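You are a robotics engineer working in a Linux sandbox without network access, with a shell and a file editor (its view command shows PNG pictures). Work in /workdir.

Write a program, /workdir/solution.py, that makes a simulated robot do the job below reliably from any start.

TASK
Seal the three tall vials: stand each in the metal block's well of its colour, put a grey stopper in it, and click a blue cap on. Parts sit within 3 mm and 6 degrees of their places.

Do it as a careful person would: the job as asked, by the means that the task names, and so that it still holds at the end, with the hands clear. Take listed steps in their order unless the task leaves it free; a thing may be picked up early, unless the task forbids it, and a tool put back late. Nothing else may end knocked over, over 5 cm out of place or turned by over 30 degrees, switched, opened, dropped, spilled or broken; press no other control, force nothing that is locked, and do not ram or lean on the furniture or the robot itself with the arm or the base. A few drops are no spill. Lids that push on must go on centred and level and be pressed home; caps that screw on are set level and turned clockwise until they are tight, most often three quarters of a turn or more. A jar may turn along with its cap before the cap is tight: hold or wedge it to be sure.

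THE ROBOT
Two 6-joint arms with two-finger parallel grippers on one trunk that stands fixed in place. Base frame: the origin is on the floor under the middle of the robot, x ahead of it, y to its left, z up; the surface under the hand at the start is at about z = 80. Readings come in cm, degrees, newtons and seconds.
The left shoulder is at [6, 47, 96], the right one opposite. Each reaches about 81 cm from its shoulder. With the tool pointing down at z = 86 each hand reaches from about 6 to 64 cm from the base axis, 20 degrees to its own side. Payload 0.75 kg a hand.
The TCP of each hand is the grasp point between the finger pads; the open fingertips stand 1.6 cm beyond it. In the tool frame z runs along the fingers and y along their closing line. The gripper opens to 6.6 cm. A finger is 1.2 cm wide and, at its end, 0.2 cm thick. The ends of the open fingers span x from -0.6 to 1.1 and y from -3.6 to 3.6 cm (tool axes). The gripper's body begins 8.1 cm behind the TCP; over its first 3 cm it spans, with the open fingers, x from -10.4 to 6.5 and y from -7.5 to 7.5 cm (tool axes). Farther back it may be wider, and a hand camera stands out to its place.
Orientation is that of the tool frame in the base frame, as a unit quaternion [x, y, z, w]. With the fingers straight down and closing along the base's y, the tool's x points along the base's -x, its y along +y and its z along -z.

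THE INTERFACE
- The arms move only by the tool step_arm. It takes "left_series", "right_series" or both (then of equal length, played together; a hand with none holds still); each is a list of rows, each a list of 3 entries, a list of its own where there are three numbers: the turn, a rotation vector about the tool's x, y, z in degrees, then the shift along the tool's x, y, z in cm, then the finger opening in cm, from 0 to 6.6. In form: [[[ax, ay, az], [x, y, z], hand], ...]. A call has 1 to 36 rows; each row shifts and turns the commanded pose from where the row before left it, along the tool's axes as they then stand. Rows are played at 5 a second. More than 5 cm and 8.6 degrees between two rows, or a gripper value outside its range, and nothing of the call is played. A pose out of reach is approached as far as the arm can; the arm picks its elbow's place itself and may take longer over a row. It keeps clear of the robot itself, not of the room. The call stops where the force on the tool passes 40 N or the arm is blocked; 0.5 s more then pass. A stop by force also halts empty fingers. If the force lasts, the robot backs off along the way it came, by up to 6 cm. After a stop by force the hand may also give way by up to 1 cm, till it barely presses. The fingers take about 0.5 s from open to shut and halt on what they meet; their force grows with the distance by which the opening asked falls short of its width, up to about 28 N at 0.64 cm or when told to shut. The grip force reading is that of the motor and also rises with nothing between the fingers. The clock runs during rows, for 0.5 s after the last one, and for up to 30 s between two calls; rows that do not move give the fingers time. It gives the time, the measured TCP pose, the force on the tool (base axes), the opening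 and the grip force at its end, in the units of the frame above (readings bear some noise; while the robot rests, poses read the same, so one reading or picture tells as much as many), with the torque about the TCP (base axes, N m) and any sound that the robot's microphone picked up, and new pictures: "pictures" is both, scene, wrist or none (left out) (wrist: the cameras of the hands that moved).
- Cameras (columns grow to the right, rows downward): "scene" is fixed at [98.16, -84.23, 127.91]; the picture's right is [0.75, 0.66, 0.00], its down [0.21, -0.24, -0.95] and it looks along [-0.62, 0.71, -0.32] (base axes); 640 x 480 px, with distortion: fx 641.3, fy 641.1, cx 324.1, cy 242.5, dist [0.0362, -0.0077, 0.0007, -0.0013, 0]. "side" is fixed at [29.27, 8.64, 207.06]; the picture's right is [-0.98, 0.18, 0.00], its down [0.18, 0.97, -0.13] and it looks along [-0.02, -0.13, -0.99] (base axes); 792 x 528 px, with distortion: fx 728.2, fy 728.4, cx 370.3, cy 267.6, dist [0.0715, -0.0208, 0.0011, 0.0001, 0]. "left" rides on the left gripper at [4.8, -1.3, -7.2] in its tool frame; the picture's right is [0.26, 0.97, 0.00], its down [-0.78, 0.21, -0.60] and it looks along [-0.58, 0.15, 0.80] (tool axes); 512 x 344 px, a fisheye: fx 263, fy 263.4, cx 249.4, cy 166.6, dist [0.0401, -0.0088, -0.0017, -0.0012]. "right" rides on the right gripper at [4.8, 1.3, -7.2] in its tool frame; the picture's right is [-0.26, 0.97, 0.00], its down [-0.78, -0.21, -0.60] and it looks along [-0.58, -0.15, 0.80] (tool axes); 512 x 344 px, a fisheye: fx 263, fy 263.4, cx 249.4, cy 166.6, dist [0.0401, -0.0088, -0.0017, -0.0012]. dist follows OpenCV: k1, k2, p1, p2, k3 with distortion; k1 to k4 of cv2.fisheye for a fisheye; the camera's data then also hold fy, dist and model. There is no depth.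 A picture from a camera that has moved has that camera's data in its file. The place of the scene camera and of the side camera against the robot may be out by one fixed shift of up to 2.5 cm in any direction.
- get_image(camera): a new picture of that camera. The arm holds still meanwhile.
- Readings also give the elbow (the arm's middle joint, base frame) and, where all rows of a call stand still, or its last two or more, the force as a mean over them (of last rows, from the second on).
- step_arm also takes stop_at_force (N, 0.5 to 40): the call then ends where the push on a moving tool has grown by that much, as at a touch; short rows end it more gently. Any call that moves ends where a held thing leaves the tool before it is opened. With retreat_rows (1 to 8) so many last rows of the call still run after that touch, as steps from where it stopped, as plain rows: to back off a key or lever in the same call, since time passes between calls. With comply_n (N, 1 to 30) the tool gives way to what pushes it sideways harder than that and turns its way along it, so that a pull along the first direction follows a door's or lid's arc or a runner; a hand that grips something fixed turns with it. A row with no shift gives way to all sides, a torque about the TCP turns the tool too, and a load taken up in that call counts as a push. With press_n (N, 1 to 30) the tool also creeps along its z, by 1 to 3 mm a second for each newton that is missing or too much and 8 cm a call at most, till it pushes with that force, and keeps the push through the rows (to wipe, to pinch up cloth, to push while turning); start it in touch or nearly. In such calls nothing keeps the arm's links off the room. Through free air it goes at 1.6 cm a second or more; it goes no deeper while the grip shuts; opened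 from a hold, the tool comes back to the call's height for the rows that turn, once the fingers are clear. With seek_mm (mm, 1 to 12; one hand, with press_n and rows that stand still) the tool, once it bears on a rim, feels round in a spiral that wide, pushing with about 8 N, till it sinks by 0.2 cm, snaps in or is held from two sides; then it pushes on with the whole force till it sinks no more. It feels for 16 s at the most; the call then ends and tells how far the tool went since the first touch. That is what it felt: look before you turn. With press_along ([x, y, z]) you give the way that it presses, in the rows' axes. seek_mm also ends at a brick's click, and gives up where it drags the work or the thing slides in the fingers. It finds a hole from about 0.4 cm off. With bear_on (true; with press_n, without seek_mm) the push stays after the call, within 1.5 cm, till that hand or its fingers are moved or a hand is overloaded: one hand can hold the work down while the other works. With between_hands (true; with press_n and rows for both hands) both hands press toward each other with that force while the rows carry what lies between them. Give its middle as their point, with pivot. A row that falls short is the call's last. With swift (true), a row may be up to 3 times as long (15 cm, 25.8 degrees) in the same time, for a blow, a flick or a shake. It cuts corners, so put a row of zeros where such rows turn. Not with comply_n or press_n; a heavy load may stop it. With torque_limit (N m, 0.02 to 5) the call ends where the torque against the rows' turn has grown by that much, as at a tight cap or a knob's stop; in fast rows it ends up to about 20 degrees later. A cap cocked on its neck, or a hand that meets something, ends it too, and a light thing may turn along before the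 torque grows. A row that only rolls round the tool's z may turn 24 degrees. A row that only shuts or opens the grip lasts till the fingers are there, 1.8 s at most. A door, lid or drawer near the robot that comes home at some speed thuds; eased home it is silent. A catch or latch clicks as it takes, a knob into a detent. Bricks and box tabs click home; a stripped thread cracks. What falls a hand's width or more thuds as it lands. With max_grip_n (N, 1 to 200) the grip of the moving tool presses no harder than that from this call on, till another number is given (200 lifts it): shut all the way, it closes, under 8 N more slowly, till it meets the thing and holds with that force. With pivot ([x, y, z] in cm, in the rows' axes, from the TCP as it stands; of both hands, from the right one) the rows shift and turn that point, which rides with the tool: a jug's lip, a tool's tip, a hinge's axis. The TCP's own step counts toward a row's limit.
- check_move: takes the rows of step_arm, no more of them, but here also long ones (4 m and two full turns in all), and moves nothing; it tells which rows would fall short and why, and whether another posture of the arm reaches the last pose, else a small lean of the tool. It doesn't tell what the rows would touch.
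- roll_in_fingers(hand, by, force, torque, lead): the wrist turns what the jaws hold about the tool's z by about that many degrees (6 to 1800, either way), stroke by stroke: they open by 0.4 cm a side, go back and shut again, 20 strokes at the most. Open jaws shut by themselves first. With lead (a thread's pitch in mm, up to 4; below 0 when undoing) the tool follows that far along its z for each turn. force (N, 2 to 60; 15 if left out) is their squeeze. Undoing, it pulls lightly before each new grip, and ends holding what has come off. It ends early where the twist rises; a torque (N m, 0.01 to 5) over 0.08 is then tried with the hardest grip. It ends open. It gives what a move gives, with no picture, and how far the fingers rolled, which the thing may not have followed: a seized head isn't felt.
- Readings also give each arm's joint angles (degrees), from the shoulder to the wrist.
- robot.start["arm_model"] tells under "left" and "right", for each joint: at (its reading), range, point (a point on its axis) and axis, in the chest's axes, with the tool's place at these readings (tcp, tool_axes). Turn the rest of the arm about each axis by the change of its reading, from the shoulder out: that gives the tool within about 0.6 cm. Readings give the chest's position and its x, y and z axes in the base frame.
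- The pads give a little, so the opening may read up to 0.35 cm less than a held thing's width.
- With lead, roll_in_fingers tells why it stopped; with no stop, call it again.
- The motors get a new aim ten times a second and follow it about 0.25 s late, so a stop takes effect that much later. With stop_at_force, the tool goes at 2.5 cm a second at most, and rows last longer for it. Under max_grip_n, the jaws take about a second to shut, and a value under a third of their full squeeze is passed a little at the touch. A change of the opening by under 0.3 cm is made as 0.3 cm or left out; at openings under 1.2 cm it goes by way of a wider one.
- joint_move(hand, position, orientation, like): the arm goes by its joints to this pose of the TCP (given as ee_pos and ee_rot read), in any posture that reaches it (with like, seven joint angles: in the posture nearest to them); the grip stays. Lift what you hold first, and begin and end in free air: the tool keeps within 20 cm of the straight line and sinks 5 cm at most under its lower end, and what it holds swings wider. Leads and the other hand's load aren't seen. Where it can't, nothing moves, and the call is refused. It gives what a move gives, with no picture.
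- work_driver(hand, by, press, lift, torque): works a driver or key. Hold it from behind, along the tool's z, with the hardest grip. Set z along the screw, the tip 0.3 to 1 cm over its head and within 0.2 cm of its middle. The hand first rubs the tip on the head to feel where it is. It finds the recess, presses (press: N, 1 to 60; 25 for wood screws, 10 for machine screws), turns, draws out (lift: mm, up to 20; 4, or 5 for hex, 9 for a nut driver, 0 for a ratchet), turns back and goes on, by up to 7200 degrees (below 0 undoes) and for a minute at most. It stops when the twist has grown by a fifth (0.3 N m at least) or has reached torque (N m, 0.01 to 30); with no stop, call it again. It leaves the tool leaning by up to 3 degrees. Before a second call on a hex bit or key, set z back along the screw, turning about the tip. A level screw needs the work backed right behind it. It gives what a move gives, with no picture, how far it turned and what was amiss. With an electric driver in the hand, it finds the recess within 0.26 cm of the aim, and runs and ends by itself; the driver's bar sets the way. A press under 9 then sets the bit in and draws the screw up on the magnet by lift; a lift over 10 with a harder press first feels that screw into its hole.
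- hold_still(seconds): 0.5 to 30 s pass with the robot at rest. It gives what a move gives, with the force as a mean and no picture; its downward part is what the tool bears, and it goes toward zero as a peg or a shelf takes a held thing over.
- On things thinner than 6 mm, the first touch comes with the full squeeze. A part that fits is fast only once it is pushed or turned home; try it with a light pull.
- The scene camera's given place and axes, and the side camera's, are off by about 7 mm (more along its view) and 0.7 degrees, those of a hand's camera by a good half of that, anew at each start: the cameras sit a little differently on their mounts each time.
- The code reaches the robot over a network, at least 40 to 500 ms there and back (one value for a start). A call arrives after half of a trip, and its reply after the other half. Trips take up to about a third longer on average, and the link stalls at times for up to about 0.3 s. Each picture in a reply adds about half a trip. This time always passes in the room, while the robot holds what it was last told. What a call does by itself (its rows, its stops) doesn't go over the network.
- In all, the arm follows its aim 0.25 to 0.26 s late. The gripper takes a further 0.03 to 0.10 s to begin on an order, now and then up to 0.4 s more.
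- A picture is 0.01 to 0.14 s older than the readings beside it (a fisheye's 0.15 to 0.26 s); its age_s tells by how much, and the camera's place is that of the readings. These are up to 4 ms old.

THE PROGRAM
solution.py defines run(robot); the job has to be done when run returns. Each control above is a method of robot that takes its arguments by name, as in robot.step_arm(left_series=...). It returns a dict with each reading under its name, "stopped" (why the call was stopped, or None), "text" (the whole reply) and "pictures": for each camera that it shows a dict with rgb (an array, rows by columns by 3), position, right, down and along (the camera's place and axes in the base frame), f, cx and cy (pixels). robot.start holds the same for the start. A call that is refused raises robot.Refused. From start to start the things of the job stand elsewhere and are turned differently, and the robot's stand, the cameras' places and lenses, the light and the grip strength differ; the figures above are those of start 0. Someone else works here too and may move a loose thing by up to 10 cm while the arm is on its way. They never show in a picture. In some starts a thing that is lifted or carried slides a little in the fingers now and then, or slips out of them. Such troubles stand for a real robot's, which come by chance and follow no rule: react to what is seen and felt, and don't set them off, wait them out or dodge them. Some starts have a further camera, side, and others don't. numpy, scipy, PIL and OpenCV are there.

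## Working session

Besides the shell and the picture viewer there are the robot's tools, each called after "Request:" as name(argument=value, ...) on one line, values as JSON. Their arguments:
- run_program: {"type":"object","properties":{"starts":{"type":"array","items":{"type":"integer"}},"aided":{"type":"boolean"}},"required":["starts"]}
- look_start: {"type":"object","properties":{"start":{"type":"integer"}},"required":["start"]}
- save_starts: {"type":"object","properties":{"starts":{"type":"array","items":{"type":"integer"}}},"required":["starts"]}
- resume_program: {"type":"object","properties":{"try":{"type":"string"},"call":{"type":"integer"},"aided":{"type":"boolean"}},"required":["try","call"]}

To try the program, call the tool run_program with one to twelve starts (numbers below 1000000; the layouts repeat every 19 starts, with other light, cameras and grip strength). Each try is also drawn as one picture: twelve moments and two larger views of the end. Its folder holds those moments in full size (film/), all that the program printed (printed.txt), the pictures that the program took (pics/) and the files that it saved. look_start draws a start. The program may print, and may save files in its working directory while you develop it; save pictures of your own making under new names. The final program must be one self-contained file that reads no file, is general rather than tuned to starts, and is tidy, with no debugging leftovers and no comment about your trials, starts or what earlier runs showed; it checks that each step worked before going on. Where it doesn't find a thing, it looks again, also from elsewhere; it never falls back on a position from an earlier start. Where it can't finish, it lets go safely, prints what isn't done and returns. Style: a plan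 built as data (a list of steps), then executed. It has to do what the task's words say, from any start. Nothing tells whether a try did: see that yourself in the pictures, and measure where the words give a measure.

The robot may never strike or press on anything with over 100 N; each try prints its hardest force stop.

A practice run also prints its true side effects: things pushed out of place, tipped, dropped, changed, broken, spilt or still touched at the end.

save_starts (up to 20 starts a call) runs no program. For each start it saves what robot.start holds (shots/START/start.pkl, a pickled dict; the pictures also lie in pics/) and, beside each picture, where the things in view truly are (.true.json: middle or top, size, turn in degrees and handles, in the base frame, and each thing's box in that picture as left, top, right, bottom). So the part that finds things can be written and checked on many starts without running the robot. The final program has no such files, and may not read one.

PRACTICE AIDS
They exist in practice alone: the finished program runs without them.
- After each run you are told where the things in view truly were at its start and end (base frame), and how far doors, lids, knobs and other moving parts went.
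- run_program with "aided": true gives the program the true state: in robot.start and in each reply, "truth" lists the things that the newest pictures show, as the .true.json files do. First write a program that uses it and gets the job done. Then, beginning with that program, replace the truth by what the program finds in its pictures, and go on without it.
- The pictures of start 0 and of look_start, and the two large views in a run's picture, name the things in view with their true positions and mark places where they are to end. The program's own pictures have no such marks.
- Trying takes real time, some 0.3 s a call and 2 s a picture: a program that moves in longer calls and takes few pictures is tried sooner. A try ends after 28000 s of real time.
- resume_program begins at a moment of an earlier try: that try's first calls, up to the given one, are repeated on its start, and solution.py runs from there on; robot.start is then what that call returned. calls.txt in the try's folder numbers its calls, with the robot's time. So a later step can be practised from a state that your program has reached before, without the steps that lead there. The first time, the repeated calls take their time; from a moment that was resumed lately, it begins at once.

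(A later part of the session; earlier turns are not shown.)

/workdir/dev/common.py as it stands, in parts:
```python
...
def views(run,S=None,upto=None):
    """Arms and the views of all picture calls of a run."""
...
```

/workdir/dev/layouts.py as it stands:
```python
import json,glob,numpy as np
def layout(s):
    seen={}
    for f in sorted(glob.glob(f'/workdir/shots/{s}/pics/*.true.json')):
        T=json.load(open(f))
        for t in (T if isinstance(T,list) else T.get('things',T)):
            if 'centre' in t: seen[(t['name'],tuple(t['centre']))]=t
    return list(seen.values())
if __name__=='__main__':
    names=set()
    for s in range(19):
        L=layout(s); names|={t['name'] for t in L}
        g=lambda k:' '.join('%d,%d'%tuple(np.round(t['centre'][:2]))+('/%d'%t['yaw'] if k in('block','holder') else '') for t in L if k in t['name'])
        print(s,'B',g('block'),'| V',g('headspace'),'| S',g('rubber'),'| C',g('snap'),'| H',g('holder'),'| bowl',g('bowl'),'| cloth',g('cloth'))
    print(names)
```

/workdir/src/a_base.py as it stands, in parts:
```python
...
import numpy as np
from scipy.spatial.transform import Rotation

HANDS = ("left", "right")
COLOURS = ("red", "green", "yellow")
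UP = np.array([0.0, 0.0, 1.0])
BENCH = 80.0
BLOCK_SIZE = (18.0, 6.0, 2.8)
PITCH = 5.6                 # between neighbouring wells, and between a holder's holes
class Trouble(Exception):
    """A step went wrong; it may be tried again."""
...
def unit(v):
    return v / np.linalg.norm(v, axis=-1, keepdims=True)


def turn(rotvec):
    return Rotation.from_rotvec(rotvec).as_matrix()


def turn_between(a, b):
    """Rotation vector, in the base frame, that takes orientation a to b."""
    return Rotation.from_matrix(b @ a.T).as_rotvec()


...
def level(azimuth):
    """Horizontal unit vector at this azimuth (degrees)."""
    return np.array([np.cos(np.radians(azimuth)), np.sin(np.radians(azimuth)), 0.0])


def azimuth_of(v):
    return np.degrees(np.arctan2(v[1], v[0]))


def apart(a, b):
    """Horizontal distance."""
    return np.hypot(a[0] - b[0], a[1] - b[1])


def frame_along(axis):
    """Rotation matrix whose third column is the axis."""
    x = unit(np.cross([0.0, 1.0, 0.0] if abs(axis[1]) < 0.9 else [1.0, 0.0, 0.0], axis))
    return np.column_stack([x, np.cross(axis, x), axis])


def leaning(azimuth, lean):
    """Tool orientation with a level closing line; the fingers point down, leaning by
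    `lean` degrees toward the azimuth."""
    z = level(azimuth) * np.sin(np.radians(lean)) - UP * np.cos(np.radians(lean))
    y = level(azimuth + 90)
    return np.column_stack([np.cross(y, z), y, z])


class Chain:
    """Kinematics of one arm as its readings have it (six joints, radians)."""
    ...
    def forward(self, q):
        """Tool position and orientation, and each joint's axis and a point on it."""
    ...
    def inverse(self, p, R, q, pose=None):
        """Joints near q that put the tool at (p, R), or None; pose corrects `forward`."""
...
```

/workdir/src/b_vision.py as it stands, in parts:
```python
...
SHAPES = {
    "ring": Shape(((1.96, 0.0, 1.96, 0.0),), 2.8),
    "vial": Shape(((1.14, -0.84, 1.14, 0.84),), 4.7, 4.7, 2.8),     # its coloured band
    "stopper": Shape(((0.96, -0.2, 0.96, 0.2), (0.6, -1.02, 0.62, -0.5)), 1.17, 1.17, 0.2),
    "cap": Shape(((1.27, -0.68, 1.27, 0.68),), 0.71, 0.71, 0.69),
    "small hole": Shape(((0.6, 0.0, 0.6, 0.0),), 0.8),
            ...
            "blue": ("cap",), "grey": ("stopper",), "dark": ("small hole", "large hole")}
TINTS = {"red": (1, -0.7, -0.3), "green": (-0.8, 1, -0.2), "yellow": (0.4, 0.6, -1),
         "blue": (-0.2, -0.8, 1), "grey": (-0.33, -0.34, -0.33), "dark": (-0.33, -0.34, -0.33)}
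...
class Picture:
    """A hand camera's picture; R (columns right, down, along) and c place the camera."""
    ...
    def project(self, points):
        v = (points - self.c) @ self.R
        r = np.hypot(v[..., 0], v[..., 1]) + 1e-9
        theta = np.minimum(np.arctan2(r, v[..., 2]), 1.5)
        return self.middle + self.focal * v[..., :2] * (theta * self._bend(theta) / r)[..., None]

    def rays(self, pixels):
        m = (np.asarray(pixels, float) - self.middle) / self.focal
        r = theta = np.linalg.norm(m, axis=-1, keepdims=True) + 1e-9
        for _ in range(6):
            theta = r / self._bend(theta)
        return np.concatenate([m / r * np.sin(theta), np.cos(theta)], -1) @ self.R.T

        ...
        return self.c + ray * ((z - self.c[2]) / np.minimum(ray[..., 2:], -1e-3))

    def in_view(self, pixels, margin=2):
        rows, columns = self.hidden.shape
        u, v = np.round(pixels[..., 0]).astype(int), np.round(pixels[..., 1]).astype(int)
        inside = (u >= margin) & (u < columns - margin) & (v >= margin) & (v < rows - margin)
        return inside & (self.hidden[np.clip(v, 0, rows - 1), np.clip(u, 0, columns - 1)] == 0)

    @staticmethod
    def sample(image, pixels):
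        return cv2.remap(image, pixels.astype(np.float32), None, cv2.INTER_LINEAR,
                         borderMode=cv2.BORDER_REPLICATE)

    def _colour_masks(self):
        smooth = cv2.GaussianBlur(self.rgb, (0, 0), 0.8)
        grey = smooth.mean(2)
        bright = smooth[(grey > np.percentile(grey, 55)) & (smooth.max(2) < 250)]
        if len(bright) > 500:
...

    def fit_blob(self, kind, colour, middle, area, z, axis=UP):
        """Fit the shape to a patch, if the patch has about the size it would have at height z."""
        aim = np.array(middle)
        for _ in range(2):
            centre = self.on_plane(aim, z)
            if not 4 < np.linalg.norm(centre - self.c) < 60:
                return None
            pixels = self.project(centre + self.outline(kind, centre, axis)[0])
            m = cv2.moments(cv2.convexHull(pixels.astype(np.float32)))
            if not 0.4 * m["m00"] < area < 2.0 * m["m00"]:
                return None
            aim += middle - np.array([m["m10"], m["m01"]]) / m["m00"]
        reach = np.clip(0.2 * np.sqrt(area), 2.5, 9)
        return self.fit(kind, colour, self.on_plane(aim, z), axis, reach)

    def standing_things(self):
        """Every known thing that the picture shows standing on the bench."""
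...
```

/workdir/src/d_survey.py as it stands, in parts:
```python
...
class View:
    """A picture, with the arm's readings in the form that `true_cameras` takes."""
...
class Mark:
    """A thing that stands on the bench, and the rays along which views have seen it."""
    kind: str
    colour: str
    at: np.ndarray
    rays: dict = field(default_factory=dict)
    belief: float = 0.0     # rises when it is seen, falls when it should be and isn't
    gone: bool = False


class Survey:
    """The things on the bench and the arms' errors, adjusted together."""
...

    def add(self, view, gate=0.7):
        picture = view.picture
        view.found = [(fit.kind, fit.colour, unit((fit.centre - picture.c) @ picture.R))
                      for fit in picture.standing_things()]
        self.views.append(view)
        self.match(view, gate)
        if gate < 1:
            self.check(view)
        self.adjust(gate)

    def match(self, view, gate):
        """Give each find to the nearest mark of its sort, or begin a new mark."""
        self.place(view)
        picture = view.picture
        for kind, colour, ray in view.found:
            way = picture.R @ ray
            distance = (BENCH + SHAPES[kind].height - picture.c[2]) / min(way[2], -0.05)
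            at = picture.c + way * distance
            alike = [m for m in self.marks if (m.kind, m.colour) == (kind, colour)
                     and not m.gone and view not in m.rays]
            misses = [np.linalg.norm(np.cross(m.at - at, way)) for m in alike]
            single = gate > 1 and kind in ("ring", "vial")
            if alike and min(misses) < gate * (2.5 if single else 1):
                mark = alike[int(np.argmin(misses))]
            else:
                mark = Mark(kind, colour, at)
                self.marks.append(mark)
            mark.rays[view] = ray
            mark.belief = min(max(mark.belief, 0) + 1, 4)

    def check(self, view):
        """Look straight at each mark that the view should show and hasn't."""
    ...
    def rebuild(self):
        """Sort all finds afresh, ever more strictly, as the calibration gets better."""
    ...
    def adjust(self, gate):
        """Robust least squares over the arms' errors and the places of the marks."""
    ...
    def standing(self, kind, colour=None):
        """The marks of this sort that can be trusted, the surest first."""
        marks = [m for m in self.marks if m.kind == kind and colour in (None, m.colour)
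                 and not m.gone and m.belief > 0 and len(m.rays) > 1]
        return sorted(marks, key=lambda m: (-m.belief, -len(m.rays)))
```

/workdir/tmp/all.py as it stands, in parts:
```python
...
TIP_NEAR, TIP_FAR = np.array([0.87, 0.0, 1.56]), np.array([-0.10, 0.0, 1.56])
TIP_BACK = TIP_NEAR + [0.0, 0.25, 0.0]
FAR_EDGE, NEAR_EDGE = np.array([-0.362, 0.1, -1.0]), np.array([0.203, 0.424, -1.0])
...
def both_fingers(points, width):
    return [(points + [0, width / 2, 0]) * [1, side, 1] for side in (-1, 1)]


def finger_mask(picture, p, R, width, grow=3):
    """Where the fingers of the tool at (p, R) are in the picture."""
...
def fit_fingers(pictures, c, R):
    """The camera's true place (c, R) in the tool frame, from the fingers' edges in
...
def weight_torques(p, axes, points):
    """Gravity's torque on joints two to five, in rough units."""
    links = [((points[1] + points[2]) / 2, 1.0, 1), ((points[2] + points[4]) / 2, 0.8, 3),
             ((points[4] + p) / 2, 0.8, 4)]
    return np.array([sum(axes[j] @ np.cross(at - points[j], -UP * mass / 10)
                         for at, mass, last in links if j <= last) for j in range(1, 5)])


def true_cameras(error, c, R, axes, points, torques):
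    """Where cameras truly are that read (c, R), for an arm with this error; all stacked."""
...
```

View /workdir/tmp/a.png

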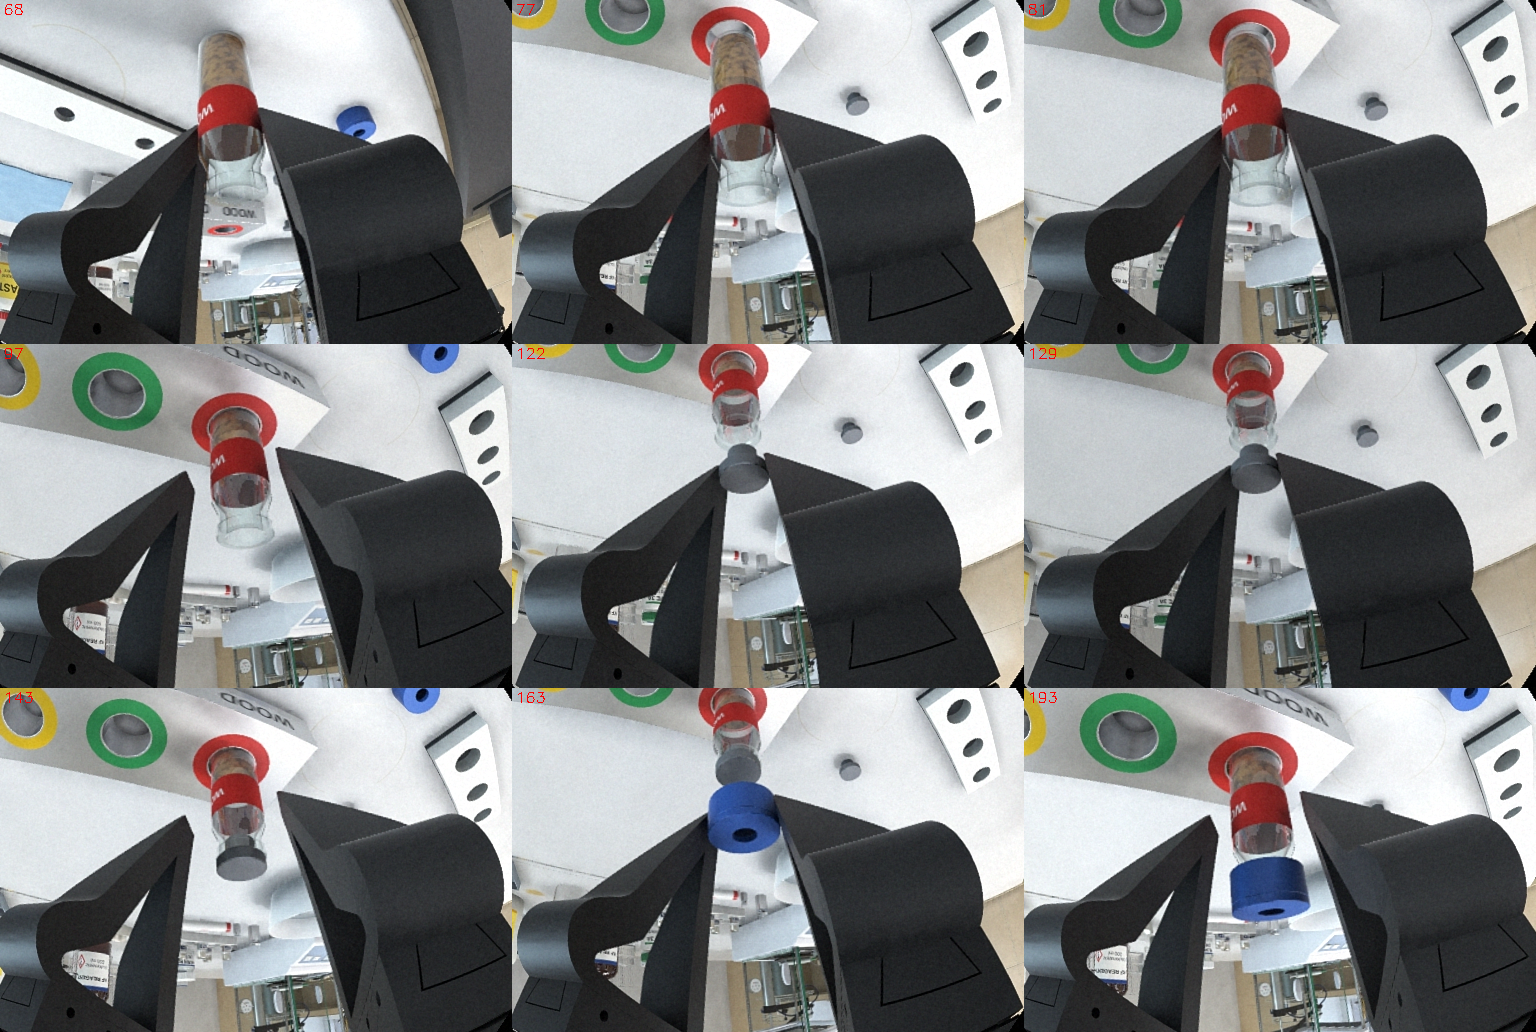

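```bash
cd /workdir && python3 - <<'E'
import re
p='src/b_vision.py'; s=open(p).read()
s=s.replace('''    @staticmethod
    def sample(image, pixels):''','''    def hide(self, points):
        """Take no notice of what the picture shows of the convex body round these points."""
        if ((points - self.c) @ self.R[:, 2]).min() > 0:
            hull = cv2.convexHull(np.round(self.project(points)).astype(np.int32))
            cv2.fillConvexPoly(self.hidden, hull, 1)

    @staticmethod
    def sample(image, pixels):''')
s=s.replace('''    def fit_blob(self''','''    def sight(self, kind, colour, at, axis=UP, sway=0.0):
        """The fit of a thing that should be about here, or None if it isn't."""
        ray = at - self.c
        distance = np.linalg.norm(ray)
        for reach in np.clip(np.array([0.3, 0.6]) * self.focal[0] / distance, 3, 16):
            fit = self.fit(kind, colour, at, axis, reach, sway)
            if fit and fit.agreement > 0.55 and fit.support > 0.25:
                off = fit.centre - at
                if (np.linalg.norm(np.cross(unit(ray), off)) < 0.8
                        and abs(unit(ray) @ off) < 0.12 * distance):
                    return fit
        return None

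    def fit_blob(self''')
open(p,'w').write(s)

p='src/a_base.py'; s=open(p).read()
s=s.replace('''def leaning(azimuth, lean):''','''def cylinder(centre, axis, radius, below, above):
    """Points round a cylinder about the centre."""
    circle = np.array([level(a) for a in range(0, 360, 30)]) @ frame_along(axis).T * radius
    return np.vstack([centre + circle + axis * z for z in np.linspace(-below, above, 5)])


def leaning(azimuth, lean):''')
open(p,'w').write(s)

p='src/d_survey.py'; s=open(p).read()
s=s.replace('''    gone: bool = False
''','''    seen: int = 0           # the number of the last view that showed it
    gone: bool = False
''')
s=s.replace('''    def add(self, view, gate=0.7):
        picture = view.picture
        view.found = [(fit.kind, fit.colour, unit((fit.centre - picture.c) @ picture.R))
                      for fit in picture.standing_things()]
        self.views.append(view)
        self.match(view, gate)
        if gate < 1:
            self.check(view)
        self.adjust(gate)
''','''    def take_in(self, view):
        picture = view.picture
        view.found = [(fit.kind, fit.colour, unit((fit.centre - picture.c) @ picture.R))
                      for fit in picture.standing_things()]
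        self.views.append(view)

    def learn(self, view):
        """Calibrate on this view, too."""
        self.take_in(view)
        self.match(view, 2.5)
        self.adjust(2.5)

    def update(self, view):
        """Bring the marks up to date, leaving the calibration as it is."""
        self.take_in(view)
        self.match(view, 0.7)
        self.check(view)
''')
s=s.replace('''            mark.rays[view] = ray
            mark.belief = min(max(mark.belief, 0) + 1, 4)
''','''            mark.rays[view], mark.seen = ray, self.views.index(view)
            mark.belief = min(max(mark.belief, 0) + 1, 4)
''')
s=s.replace('''        """The marks of this sort that can be trusted, the surest first."""
        marks = [m for m in self.marks if m.kind == kind and colour in (None, m.colour)
                 and not m.gone and m.belief > 0 and len(m.rays) > 1]
        return sorted(marks, key=lambda m: (-m.belief, -len(m.rays)))
''','''        """The marks of this sort, the surest first."""
        marks = [m for m in self.marks if m.kind == kind and colour in (None, m.colour)
                 and not m.gone and m.belief > 0]
        return sorted(marks, key=lambda m: (-m.belief, -len(m.rays)))

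    def wells(self):
        """Each well's place, from the latest two rings that lie the right way apart."""
        rings = [(i, m) for i, colour in enumerate(COLOURS) for m in self.standing("ring", colour)]
        pairs = [(min(a.seen, b.seen), a.belief + b.belief + j - i, i, a.at, (b.at - a.at) / (j - i))
                 for (i, a), (j, b) in combinations(rings, 2)
                 if i < j and abs(apart(a.at, b.at) - PITCH * (j - i)) < 0.45]
        if not pairs:
            return None
        first, at, stride = max(pairs, key=lambda pair: pair[:2])[2:]
        return {colour: at + stride * (i - first) for i, colour in enumerate(COLOURS)}


class Fix:
    """Where a thing is, from its expected height and its fits in several close pictures."""

    def __init__(self, at):
        self.at, self.weight, self.count = at, np.diag([1.0, 1.0, 0.12 ** -2]), 0

    def add(self, picture, fit, offset=0.0):
        ray = fit.centre - picture.c
        by_size = 0.03 if fit.kind == "vial" else 0.008
        spread = (np.linalg.inv(fit.information[:3, :3] + 1e-3 * np.eye(3))
                  + 0.003 ** 2 * (ray @ ray) * np.eye(3) + by_size ** 2 * np.outer(ray, ray))
        weight = np.linalg.inv(spread)
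        self.weight = self.weight + weight
        self.at = self.at + np.linalg.solve(self.weight, weight @ (fit.centre + offset - self.at))
        self.count += 1
''')
open(p,'w').write(s)
E
cat > src/e_arm.py <<'E'


# ---------------------------------------------------------------- one arm

LONGEST_REACH = 59.7        # from the shoulder to the wrist, short of a straight elbow
EASY_REACH = 58.3           # the same with a margin, for planning
HAND_LENGTH = 20.0
PLAY = np.radians([0.25, 0.65, 0.4, 0.18, 0.2, 0.22])       # friction lets a joint trail this far
SOFTNESS = np.radians([0.45, 0.21, 0.22, 0.35, 0.07, 2.2])  # it gives this much for each N m
DOWN = leaning(0, 0)


class Arm:
    """Moves one arm to true poses and takes its camera's pictures."""

    def __init__(self, robot, hand, survey):
        start = robot.start
        self.robot, self.hand, self.survey = robot, hand, survey
        self.side = 1 if hand == "left" else -1
        self.chain = Chain(start["arm_model"][hand], np.array(start["chest position"]))
        self.heard, self.parked = "", False
        self.read(start)
        self.aim, self.opening, self.slack = self.chain.forward(self.q)[:2], self.width, np.zeros(6)
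        picture, (p, R) = Picture(start["pictures"][hand]), self.aim
        self.camera = (picture.c - p) @ R, R.T @ picture.R

    def read(self, reply):
        p = np.array(reply[self.hand + "_ee_pos"])
        R = Rotation.from_quat(reply[self.hand + "_ee_rot"]).as_matrix()
        rough = np.radians(reply[self.hand + "_joint angles"])[Chain.USED]
        exact = self.chain.inverse(p, R, rough)
        self.q = rough if exact is None else exact
        self.width = reply[self.hand + "_width"]
        self.push = reply[self.hand + "_contact_force"][2]
        self.heard += str(reply.get("heard") or "")
        self.reply = reply

    def reading(self, p, R, axes, points):
        return (p + R @ self.camera[0], R @ self.camera[1], axes, points,
                weight_torques(p, axes, points))

    def corrected(self, *state):
        c, R = true_cameras(self.survey.error[self.hand], *(x[None] for x in self.reading(*state)))
        R = R[0] @ self.camera[1].T
        return c[0] - R @ self.camera[0], R

    def pose(self):
        """Where the tool truly is."""
        return self.corrected(*self.chain.forward(self.q))

    def at(self, point):
        """Where this point of the tool frame truly is."""
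        p, R = self.pose()
        return p + R @ point

    def bearing(self, p):
        return azimuth_of(p - self.chain.shoulder)

    def stretch(self, p, R):
        return np.linalg.norm(p - HAND_LENGTH * R[:, 2] - self.chain.shoulder)

    def drawn_in(self, p, R):
        """The nearest place to p, at its height, that the tool reaches with ease."""
        inward = -level(self.bearing(p - HAND_LENGTH * R[:, 2]))
        places = (p + inward * way for way in np.arange(0, 40, 0.25))
        return next((x for x in places if self.stretch(x, R) <= EASY_REACH), p)

    def polar(self, p, R):
        """A pose as the wrist's bearing and radius, the tool's height, its twist and its tilt."""
        wrist, azimuth = p - HAND_LENGTH * R[:, 2], azimuth_of(R[:, 1]) - 90
        bearing = self.bearing(wrist)
        return np.r_[bearing, apart(wrist, self.chain.shoulder), p[2],
                     (azimuth - bearing + 180) % 360 - 180,
                     turn_between(DOWN, turn(UP * np.radians(-azimuth)) @ R)]

    def from_polar(self, polar):
        R = turn(UP * np.radians(polar[0] + polar[3])) @ turn(polar[4:]) @ DOWN
        p = self.chain.shoulder + level(polar[0]) * polar[1] + HAND_LENGTH * R[:, 2]
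        return np.r_[p[:2], polar[2]], R

    def joints(self, p, R, seed=None):
        """Joints that truly put the tool at (p, R), or None if they are beyond the arm."""
        if seed is None:
            bearing, twist = self.polar(p, R)[[0, 3]]
            seed = np.radians([-bearing * self.side, 10, 80, 0, 70, twist * self.side])
        q = self.chain.inverse(p, R, seed, self.corrected)
        if q is None:
            return None
        low, high = self.chain.limits.T
        points = self.chain.forward(q)[3]
        within = np.all((q > low + 0.04) & (q < high - 0.04))
        return q if within and np.linalg.norm(points[4] - points[1]) <= LONGEST_REACH else None

    def play(self, poses, opening=None, picture=False, **options):
        """Command these poses (as the readings have them), one row each."""
        self.opening = self.opening if opening is None else opening
        rows = [[np.degrees(R.T @ turn_between(R, next_R)).round(6).tolist(),
                 (R.T @ (next_p - p)).tolist(), float(self.opening)]
                for (p, R), (next_p, next_R) in zip([self.aim, *poses], poses)]
        lead = self.lead()
        self.read(self.robot.step_arm(**{self.hand + "_series": rows},
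                                      pictures="wrist" if picture else "none", **options))
        self.aim, self.parked = poses[-1], False
        self.slack = np.clip(self.slack + self.lead() - lead, -PLAY, PLAY)
        if self.reply["stopped"] or "out of reach" in self.reply["text"]:
            self.aim, self.slack = self.chain.forward(self.q)[:2], np.zeros(6)
        if self.reply["stopped"]:
            raise Trouble(f"the {self.hand} arm was stopped: {self.reply['stopped']}")

    def lead(self):
        """How far each joint's command is ahead of the joint."""
        aimed = self.chain.inverse(*self.aim, self.q)
        return np.zeros(6) if aimed is None else aimed - self.q

    def sweep(self, p, R, opening=None, pace=3.0):
        """Move through free air to (p, R), round the shoulder, so that a load stays upright."""
        first, goal = self.polar(*self.corrected(*self.chain.forward(self.q + self.lead()))), \
            self.polar(p, R)
        rough = [self.from_polar(x) for x in np.linspace(first, goal, 9)]
        rows = 8 * max(max(np.linalg.norm(b[0] - a[0]) / pace,
                           np.degrees(np.linalg.norm(turn_between(a[1], b[1]))) / 6.5)
                       for a, b in zip(rough, rough[1:]))
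        q, poses = self.q, []
        for polar in np.linspace(first, goal, int(rows) + 2)[1:]:
            q = self.joints(*self.from_polar(polar), q)
            if q is None:
                raise Trouble("a place is out of reach")
            poses.append(self.chain.forward(q)[:2])
        for i in range(0, len(poses), 36):
            self.play(poses[i:i + 36], opening)

    def park(self, tilt=np.zeros(3)):
        if not self.parked:
            self.sweep(*self.from_polar(np.r_[14 * self.side, 13, BENCH + 24, 0, tilt]), pace=4.0)
            self.parked = True

    def levers(self, point):
        """How the joints shift the tool's point, and how a shift of the tool turns the joints."""
        here, facing, axes, points = self.chain.forward(self.q)
        to_joints = np.linalg.inv(np.vstack([np.cross(axes, here - points).T, axes.T]))[:, :3]
        return np.cross(axes, here + facing @ point - points).T, to_joints

    def step(self, target, point, pace=1.0):
        """Shift the tool, unturned, so that its point comes to the target, allowing for play."""
        miss = target - self.at(point)
        to_point, to_joints = self.levers(point)
        shift = miss.copy()
        for _ in range(60):
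            ahead = self.slack + to_joints @ shift
            shift += 0.7 * (miss - to_point @ (ahead - np.clip(ahead, -PLAY, PLAY)))
        shares = np.linspace(0, 1, int(np.linalg.norm(shift) / pace) + 3)[1:]
        self.play([(self.aim[0] + shift * share, self.aim[1]) for share in shares])

    def settle(self, target, point, tolerance=0.08):
        for tries in range(7):
            miss = self.at(point) - target
            if np.linalg.norm(miss * [1, 1, 0.6]) < tolerance * (1 + tries / 6):
                break
            self.step(target, point)

    def lower(self, target, point):
        """Let the tool's point down to the target in short steps; stop where it bears on something."""
        z, free = self.at(point)[2], 3.5
        for _ in range(int((z - target[2]) / 0.3) + 6):
            if z < target[2] + 0.08:
                break
            self.step(np.r_[target[:2], max(z - 0.35, target[2])], point)
            before, z = z, self.at(point)[2]
            if before - z > 0.2:
                free = min(max(free, self.push), 8.0)
            elif self.push > free + 4.0:
                break
        return z

    def press(self, point, limit, give):
        """Push straight down at the tool's point, ever harder, till something snaps, the force
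        is at its limit or the point has sunk by `give`; then ease off."""
        rest, slack, spot, self.heard = self.aim, self.slack, self.at(point), ""
        for _ in range(14):
            drift = self.at(point) - spot
            if "snap" in self.heard or self.push > limit or drift[2] < -give:
                break
            to_point, to_joints = self.levers(point)
            more = SOFTNESS * (-0.04 * UP @ to_point) - to_joints @ (drift * [0.8, 0.8, 0])
            self.command(self.q + self.lead() + more)
        self.command(self.chain.inverse(*rest, self.q))
        self.slack = slack

    def command(self, q):
        path = np.linspace(self.q + self.lead(), q, 5)[1:]
        self.play([self.chain.forward(x)[:2] for x in path])

    def grip(self, opening):
        self.play([self.aim] * 3, opening)

    def look(self):
        """A view from where the arm rests."""
        self.play([self.aim] * 2, picture=True)
        view = View(self.hand, Picture(self.reply["pictures"][self.hand]),
                    self.reading(*self.chain.forward(self.q)))
        self.survey.place(view)
        view.picture.hidden = finger_mask(view.picture, *self.pose(), self.width)
        return view

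    def find_fingers(self):
        """Tell the camera's true place on the tool from the fingers' edges."""
        picture = self.look().picture
        c, R, share = fit_fingers([(picture, self.width)], *self.camera)
        if share > 0.7:
            self.camera = c, R
        return share > 0.7
E
cat > src/f_room.py <<'E'


# ---------------------------------------------------------------- room for the hand

SAFE = BENCH + 11.5         # nothing of the job reaches up to here
LEANS = (0, 10, 18, 25, 30, 35, 40, 45)


@dataclass(frozen=True)
class Part:
    """How a part is handled.  Heights are those of its point, over the bench."""
    radius: float
    pad: tuple              # a place on the finger pads through which its axis runs
    depth: float            # how far the fingertips reach below its point
    entry: float            # where it begins to enter its place
    seat: float             # where it ends


PARTS = {"vial": Part(1.15, (0.3, 0, 0.6), 0.5, 7.5, 5.55),
         "stopper": Part(0.96, (0.36, 0, 1.1), 0.45, 9.5, 8.67),
         "cap": Part(1.3, (0.36, 0, 1.1), 0.4, 9.6, 8.5)}


@dataclass
class Solid:
    """An upright box, grown by a radius; with no box, a cylinder."""
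    at: np.ndarray
    top: float
    radius: float = 0.0
    half: tuple = (0.0, 0.0)
    azimuth: float = 0.0

    def distance(self, points):
        axes = np.column_stack([level(self.azimuth), level(self.azimuth + 90)])
        out = np.abs((points - self.at) @ axes) - self.half
        side = np.linalg.norm(np.maximum(out, 0), axis=-1) + np.minimum(out.max(-1), 0) - self.radius
        above = points[..., 2] - self.top
        return np.where((side > 0) & (above > 0), np.hypot(side, above), np.maximum(side, above))


def row_solid(first, last, width, top):
    """The bar in which a row of holes runs from the first to the last."""
    return Solid((first + last) / 2, top, 0.0, (apart(first, last) / 2 + 2.4, width / 2),
                 azimuth_of(last - first))


def hand_points(opening):
    """Points on the fingers, the camera and the gripper's body, in the tool frame."""
    back = np.linspace(0, 9.6, 13)[:, None]
    edges = [TIP_FAR + FAR_EDGE * back, TIP_NEAR + [0.203, 0.1, -1] * back,
             TIP_BACK + NEAR_EDGE * back, TIP_FAR + [0, 0.25, 0] + [-0.362, 0.424, -1] * back]
    blade = np.vstack(edges + [(a + b) / 2 for a, b in zip(edges, edges[1:] + edges[:1])])
    body = [[x, y, -8.1] for x in np.linspace(-10.4, 6.5, 10) for y in np.linspace(-7.5, 7.5, 9)]
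    camera = [[x, y, -6.3] for x in (3.5, 5.0, 6.5) for y in np.linspace(-3, 3, 5)]
    return np.vstack([*both_fingers(blade, opening), body, camera])


def grasp_point(kind, lean):
    """Where the point of an upright part lies in the frame of a tool that leans so."""
    part, up = PARTS[kind], leaning(0, lean).T @ UP
    lowest = min(TIP_NEAR @ up, TIP_FAR @ up)
    return part.pad + up * (lowest + part.depth - part.pad @ up)


def opening_for(kind):
    return 2 * PARTS[kind].radius + 1.5


@dataclass
class Stance:
    """How a hand stands to a place, and where its TCP passes on the way there."""
    arm: Arm
    lean: float
    R: np.ndarray
    lookout: np.ndarray
    hover: np.ndarray
    cost: float


def best_stance(arm, kind, lean, low, rise, solids):
    """The roomiest way for this arm to bring a part's point straight down by `rise` to `low`."""
    point, shape, part = grasp_point(kind, lean), SHAPES[kind], PARTS[kind]
    hand = hand_points(opening_for(kind))
    load = cylinder(point, leaning(0, lean).T @ UP, part.radius, shape.foot, shape.top)
    sightline = np.linspace(point, arm.camera[0], 8)
    near = [solid for solid in solids if solid.distance(low) < 15]
    climb = SAFE + shape.foot - low[2]
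    options = []
    for twist in range(-90, 91, 10):
        azimuth = arm.bearing(low) + twist
        R = leaning(azimuth, lean)
        bottom = low - R @ point
        top = bottom + UP * rise
        stretch = max(arm.stretch(bottom, R), arm.stretch(top, R))
        if stretch > EASY_REACH:
            continue
        hover = arm.drawn_in(bottom + UP * max(climb, rise), R)
        way = np.linspace(top, hover, 5)[:-1]
        points = np.vstack([np.vstack([hand, sightline]) @ R.T + p for p in (bottom, *way[::2])]
                           + [load @ R.T + p for p in way])
        room = min([2.5] + [solid.distance(points).min() for solid in near])
        if room > 0.25:
            cost = (0.8 * (2.5 - room) ** 2 + 2 * max(1 - room, 0) ** 2 / room + (twist / 90) ** 2
                    + (max(stretch - 55, 0) / 3) ** 2 + (lean / 28) ** 2)
            back = level(azimuth) * 0.8 * climb * np.tan(np.radians(lean))
            lookout = arm.drawn_in(np.r_[(bottom - back)[:2], hover[2]], R)
            options.append((Stance(arm, lean, R, lookout, hover, cost), bottom))
    for stance, bottom in sorted(options, key=lambda option: option[0].cost)[:4]:
        if all(arm.joints(p, stance.R) is not None for p in (bottom, stance.lookout)):
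            return stance
    return None
E
cat > src/g_job.py <<'E'


# ---------------------------------------------------------------- the job

# Where the left hand looks from: x, y, height over the bench, azimuth and lean.
TOUR = [(22, 42, 24, -20, -5), (20, 24, 24, 0, -5), (18, 6, 23, -20, 0), (26, -2, 20, -60, 10),
        (32, 4, 17, -10, 20), (40, 2, 17, -80, 25), (42, 10, 15, -45, 35), (48, 18, 19, -110, 10),
        (38, 16, 16, -40, 0), (30, 22, 15, 10, 25), (28, 16, 16, -110, 15), (44, 34, 20, -100, 0),
        (32, 30, 22, 30, -10)]
HANDOVER_COST = 9.0


@dataclass
class Load:
    """A part in the fingers; places and directions are in the tool frame."""
    arm: Arm
    kind: str
    colour: str
    lean: float
    point: np.ndarray
    axis: np.ndarray
    width: float
    seen: np.ndarray = None     # where its fit lay when `point` was last known


class Job:
    """What is known of the bench, and the steps of the job."""

    def __init__(self, robot):
        self.survey = Survey()
        self.arms = [Arm(robot, hand, self.survey) for hand in HANDS]
        self.wells, self.load = None, None
        self.filled = {colour: [] for colour in COLOURS}
        self.clicked = set()

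    # ------------------------------------------------------------ looking

    def use(self, arm):
        """Get the other arm out of this one's way."""
        for other in self.arms:
            if other is not arm:
                other.park(other.polar(*other.pose())[4:] if self.holds(other) else np.zeros(3))

    def holds(self, arm):
        return self.load is not None and self.load.arm is arm

    @staticmethod
    def tour(arm):
        return [(np.array([x, y * arm.side, BENCH + z]), leaning(azimuth * arm.side, lean))
                for x, y, z, azimuth, lean in TOUR]

    def calibrate(self):
        """Look at the bench from many sides, to learn the arms' errors and what stands where."""
        for arm in self.arms:
            self.use(arm)
            fingers_found = False
            for p, R in self.tour(arm):
                arm.sweep(p, R, pace=4.0)
                fingers_found = fingers_found or arm.find_fingers()
                self.survey.learn(arm.look())
        self.survey.rebuild()
        self.wells = self.survey.wells()

    def look(self, arm):
        view = arm.look()
        if self.holds(arm):
            load, (p, R) = self.load, arm.pose()
            self.watch_load(view.picture)
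            shape = SHAPES[load.kind]
            view.picture.hide(cylinder(p + R @ load.point, R @ load.axis,
                                       PARTS[load.kind].radius + 0.1, shape.foot, shape.top))
        return view

    def observe(self, view):
        """Note what the view shows of the loose things."""
        hidden = view.picture.hidden.copy()
        for colour, parts in self.filled.items():
            if parts:
                view.picture.hide(cylinder(self.wells[colour], UP, 1.4, 0, 6.6))
        self.survey.update(view)
        view.picture.hidden = hidden

    def search(self, found, near):
        """Look from one place after another, beginning with those that show `near` best."""
        def remoteness(pose):
            p, R = pose
            return apart(p + (R[:, 2] - 0.3 * R[:, 0]) * (p[2] - BENCH), near)

        free = [arm for arm in self.arms if not self.holds(arm)]
        for arm in sorted(free, key=lambda arm: apart(arm.chain.shoulder, near)):
            for pose in sorted(self.tour(arm), key=remoteness):
                if found():
                    return
                self.use(arm)
                arm.sweep(*pose, opening=6.6, pace=4.0)
                self.observe(arm.look())
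        if not found():
            raise Trouble("something is nowhere to be seen")

    def loose(self, kind, colour):
        """The parts that would do for this well."""
        marks = [m for m in self.survey.standing(kind, colour if kind == "vial" else None)
                 if min(apart(m.at, arm.chain.shoulder) for arm in self.arms) < 72]
        return marks[:1 if kind == "vial" else sum(kind not in x for x in self.filled.values())]

    def solids(self, without=None):
        """What the hand has to keep clear of, but for one mark or the vial in one well."""
        solids = [Solid(m.at, m.at[2] + SHAPES[kind].top, part.radius)
                  for kind, part in PARTS.items() for m in self.survey.standing(kind)
                  if m is not without]
        for kind, width in (("small hole", 4.0), ("large hole", 5.0)):
            holes = [m.at for m in self.survey.standing(kind)]
            solids += [row_solid(a, b, width, a[2]) for a, b in combinations(holes, 2)
                       if min(abs(apart(a, b) - PITCH * n) for n in (1, 2)) < 0.5]
        first, middle, last = self.wells.values()
        solids.append(Solid(middle, middle[2], 0.0, np.array(BLOCK_SIZE[:2]) / 2,
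                            azimuth_of(last - first)))
        return solids + [Solid(self.wells[colour], BENCH + 9.2, 1.3)
                         for colour, parts in self.filled.items() if parts and colour != without]

    # ------------------------------------------------------------ choosing

    def seat(self, kind, colour):
        return np.r_[self.wells[colour][:2], BENCH + PARTS[kind].seat]

    def stance_at_bench(self, arm, lean, kind, at, mark=None):
        return best_stance(arm, kind, lean, at, SHAPES[kind].top + 1.7, self.solids(mark))

    def stance_at_well(self, arm, lean, kind, colour):
        rise = PARTS[kind].entry - PARTS[kind].seat + 1.3
        return best_stance(arm, kind, lean, self.seat(kind, colour), rise, self.solids(colour))

    def stances(self, stance_at, *where):
        """A stance for each arm and lean that has one."""
        stances = {(arm, lean): stance_at(arm, lean, *where) for arm in self.arms for lean in LEANS}
        return {key: stance for key, stance in stances.items() if stance}

    @staticmethod
    def cheapest(takes, leaves):
        """The cost of the best way to carry a part without turning it over, and how to take it."""
        ways = [(takes[key].cost + leaves[key].cost, takes[key]) for key in takes if key in leaves]
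        return min(ways, key=lambda way: way[0], default=(np.inf, None))

    def choose(self, kind, colour):
        """Which part to take and how, and where to set it down first if it can't go straight."""
        marks = self.loose(kind, colour)
        wanting = [colour] + [c for c in COLOURS if c != colour and kind not in self.filled[c]]
        takes = [self.stances(self.stance_at_bench, kind, m.at, m) for m in marks]
        leaves = [self.stances(self.stance_at_well, kind, c) for c in wanting[:len(marks)]]
        costs = [[min(self.cheapest(t, l)[0], 40) for t in takes] for l in leaves]
        best = linear_sum_assignment(costs)[1][0]
        cost, stance = self.cheapest(takes[best], leaves[0])
        spot = None
        for place in self.free_spots(kind, marks[best]) if cost > HANDOVER_COST else ():
            there = self.stances(self.stance_at_bench, kind, place, marks[best])
            first, take = self.cheapest(takes[best], there)
            total = first + self.cheapest(there, leaves[0])[0] + HANDOVER_COST
            if total < cost:
                cost, stance, spot = total, take, place
        if stance is None:
            raise Trouble(f"there is no room to bring a {kind} to the {colour} well")
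        return marks[best], stance, spot

    def free_spots(self, kind, mark=None):
        """A few empty places amid the things of the job, where both arms reach well."""
        known = [m.at[:2] for m in self.survey.marks if len(m.rays) > 2
                 and apart(m.at, self.wells["green"]) < 38 and m.at[0] < self.wells["green"][0] + 6]
        area, solids = cv2.convexHull(np.float32(known)), self.solids(mark)
        grid = [np.array([x, y, BENCH]) for x in range(20, 56, 2) for y in range(-30, 31, 2)
                if cv2.pointPolygonTest(area, (x, y), False) > 0]
        room = np.min([solid.distance(np.array(grid)) for solid in solids], axis=0).clip(max=6)
        far = [max(apart(x, arm.chain.shoulder) for arm in self.arms) for x in grid]
        spots = []
        for i in np.argsort(0.3 * np.maximum(far, 57) - room):
            if room[i] > 3 and len(spots) < 4 and all(apart(grid[i], x) > 5 for x in spots):
                spots.append(grid[i] + UP * SHAPES[kind].height)
        return spots

    # ------------------------------------------------------------ handling

    def rise(self, arm):
        """Take the hand, and its load, straight up out of the way of everything."""
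        p, R = arm.pose()
        lowest = min(arm.at(TIP_NEAR)[2], arm.at(TIP_FAR)[2])
        if self.holds(arm):
            lowest = min(lowest, arm.at(self.load.point)[2] - SHAPES[self.load.kind].foot)
        if lowest < SAFE - 0.7:
            if lowest < SAFE - 4:
                arm.step(arm.drawn_in(p + UP * 3.5, R), np.zeros(3))
            arm.step(arm.drawn_in(p + UP * (SAFE - lowest), R), np.zeros(3), pace=1.5)

    def go_to(self, stance, opening=None):
        """Bring the hand to where it overlooks the place, and look."""
        self.use(stance.arm)
        stance.arm.sweep(stance.lookout, stance.R, opening)
        view = self.look(stance.arm)
        self.observe(view)
        return view

    def close_in(self, stance, target, point):
        if apart(stance.lookout, stance.hover) > 0.5:
            stance.arm.sweep(stance.hover, stance.R)
        stance.arm.step(target, point, pace=1.5)

    def take(self, mark, stance):
        """Pick a part up from the bench."""
        arm, kind, fix = stance.arm, mark.kind, Fix(mark.at)
        point = grasp_point(kind, stance.lean)

        def sight(view):
            fit = view.picture.sight(kind, mark.colour, fix.at)
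            if fit is None or fix.count and apart(fit.centre, fix.at) > 1.0:
                mark.gone = True
                raise Trouble(f"the {kind} is no longer there")
            fix.add(view.picture, fit)

        sight(self.go_to(stance, opening_for(kind)))
        self.close_in(stance, fix.at + UP * (SHAPES[kind].top + 1.7), point)
        sight(arm.look())
        arm.step(fix.at + UP * 1.0, point)
        sight(arm.look())
        arm.lower(fix.at, point)
        arm.settle(fix.at, point, 0.12)
        if np.linalg.norm(arm.at(point) - fix.at) > 0.4:
            raise Trouble(f"the fingers don't get round the {kind}")
        arm.grip(0.0)
        p, R = arm.pose()
        mark.gone = True
        if not -0.4 < arm.width - 2 * PARTS[kind].radius < 0.1:
            arm.grip(opening_for(kind))
            raise Trouble(f"the fingers have missed the {kind}")
        self.load = Load(arm, kind, mark.colour, stance.lean, (fix.at - p) @ R * [1, 0, 1],
                         unit(UP @ R * [1, 0, 1]), arm.width)
        self.look(arm)
        self.rise(arm)

    def watch_load(self, picture):
        """Follow the load where it slides in the fingers."""
        load, (p, R) = self.load, self.load.arm.pose()
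        if load.arm.width < load.width - 0.6:
            self.load = None
            raise Trouble(f"the {load.kind} has slipped out of the fingers")
        guess = load.point if load.seen is None else load.seen
        fit = picture.sight(load.kind, load.colour, p + R @ guess, R @ load.axis)
        if fit is None:
            raise Trouble(f"the {load.kind} isn't seen in the fingers")
        seen, ray = (fit.centre - p) @ R, unit(guess - load.arm.camera[0])
        if load.seen is not None:
            moved = seen - load.seen
            if load.kind == "vial":
                across = load.axis - ray * (ray @ load.axis)
                moved = load.axis * (moved @ across) / (across @ across)
            load.point = load.point + moved * [1, 0, 1]
        load.seen = seen

    def let_go(self):
        load, self.load = self.load, None
        load.arm.grip(opening_for(load.kind))
        load.arm.step(load.arm.at(load.point) + UP * 1.2, load.point)

    def set_down(self, spot):
        """Stand the load on the bench."""
        load = self.load
        arm = load.arm
        stance = self.stance_at_bench(arm, load.lean, load.kind, spot)
        if stance is None:
            raise Trouble(f"there is no room to set the {load.kind} down")
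        self.go_to(stance)
        self.close_in(stance, spot + UP * 1.5, load.point)
        self.look(arm)
        arm.lower(spot - UP * 0.05, load.point)
        self.survey.marks.append(Mark(load.kind, load.colour,
                                      np.r_[arm.at(load.point)[:2], spot[2]], belief=4))
        self.let_go()
        self.rise(arm)

    def sight_well(self, view, colour, fix):
        """Tell from the ring, and from what stands in it, where the well's axis is."""
        picture, count = view.picture, fix.count
        for kind in ["ring"] + self.filled[colour][-1:]:
            offset = UP * (PARTS[kind].seat - SHAPES["ring"].height if kind in PARTS else 0)
            fit = picture.sight(kind, TINT_OF.get(kind, colour), fix.at + offset)
            if fit:
                fix.add(picture, fit, -offset)
        return fix.count > count

    def find_block(self, colour):
        """Forget where the block was, and look for it."""
        near = self.wells[colour]
        for mark in self.survey.standing("ring"):
            mark.gone = mark.gone or mark.seen < len(self.survey.views) - 1
        self.search(self.survey.wells, near)
        self.wells = self.survey.wells()

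    def insert(self, colour):
        """Put the load in its place at this well."""
        load = self.load
        arm, kind, part = load.arm, load.kind, PARTS[load.kind]
        stance = self.stance_at_well(arm, load.lean, kind, colour)
        if stance is None:
            self.set_down(self.free_spots(kind)[0])
            raise Trouble(f"the {colour} well has to be reached in another way")
        fix = Fix(self.wells[colour])

        def height(z):
            return fix.at + UP * (z - SHAPES["ring"].height)

        def foot():
            return load.point - load.axis * SHAPES[kind].foot

        def sight(view):
            if not self.sight_well(view, colour, fix):
                self.rise(arm)
                self.find_block(colour)
                raise Trouble("the block has been moved")

        sight(self.go_to(stance))
        self.close_in(stance, height(part.entry + 1.3), load.point)
        sight(self.look(arm))
        drop = SHAPES[kind].foot
        arm.step(height(part.entry + 0.6 - drop), foot())
        sight(self.look(arm))
        arm.settle(height(part.entry + 0.35 - drop), foot())
        end = part.seat + (0.3 if kind == "stopper" else -0.5)
        z = arm.lower(height(end - drop), foot()) + drop
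        if z > height(part.seat)[2] + 0.55:
            raise Trouble(f"the {kind} doesn't go in")
        if kind == "cap":
            arm.press(load.point, 22.0, 0.4)
            if "snap" in arm.heard:
                self.clicked.add(colour)
        self.let_go()
        arm.step(height(part.seat + 2.2), load.point)
        fit = arm.look().picture.sight(kind, load.colour, height(part.seat))
        self.rise(arm)
        if fit is None:
            raise Trouble(f"the {kind} isn't seen in its place")
        self.wells[colour] = np.r_[fix.at[:2], self.wells[colour][2]]
        self.filled[colour].append(kind)

    def bring(self, kind, colour):
        """Bring a part of this kind to its place at the well of this colour."""
        if self.wells is None:
            self.search(self.survey.wells, np.array([45.0, 0.0, BENCH]))
            self.wells = self.survey.wells()
        while self.load is None:
            lost = [m.at for m in self.survey.marks if m.kind == kind and m.gone]
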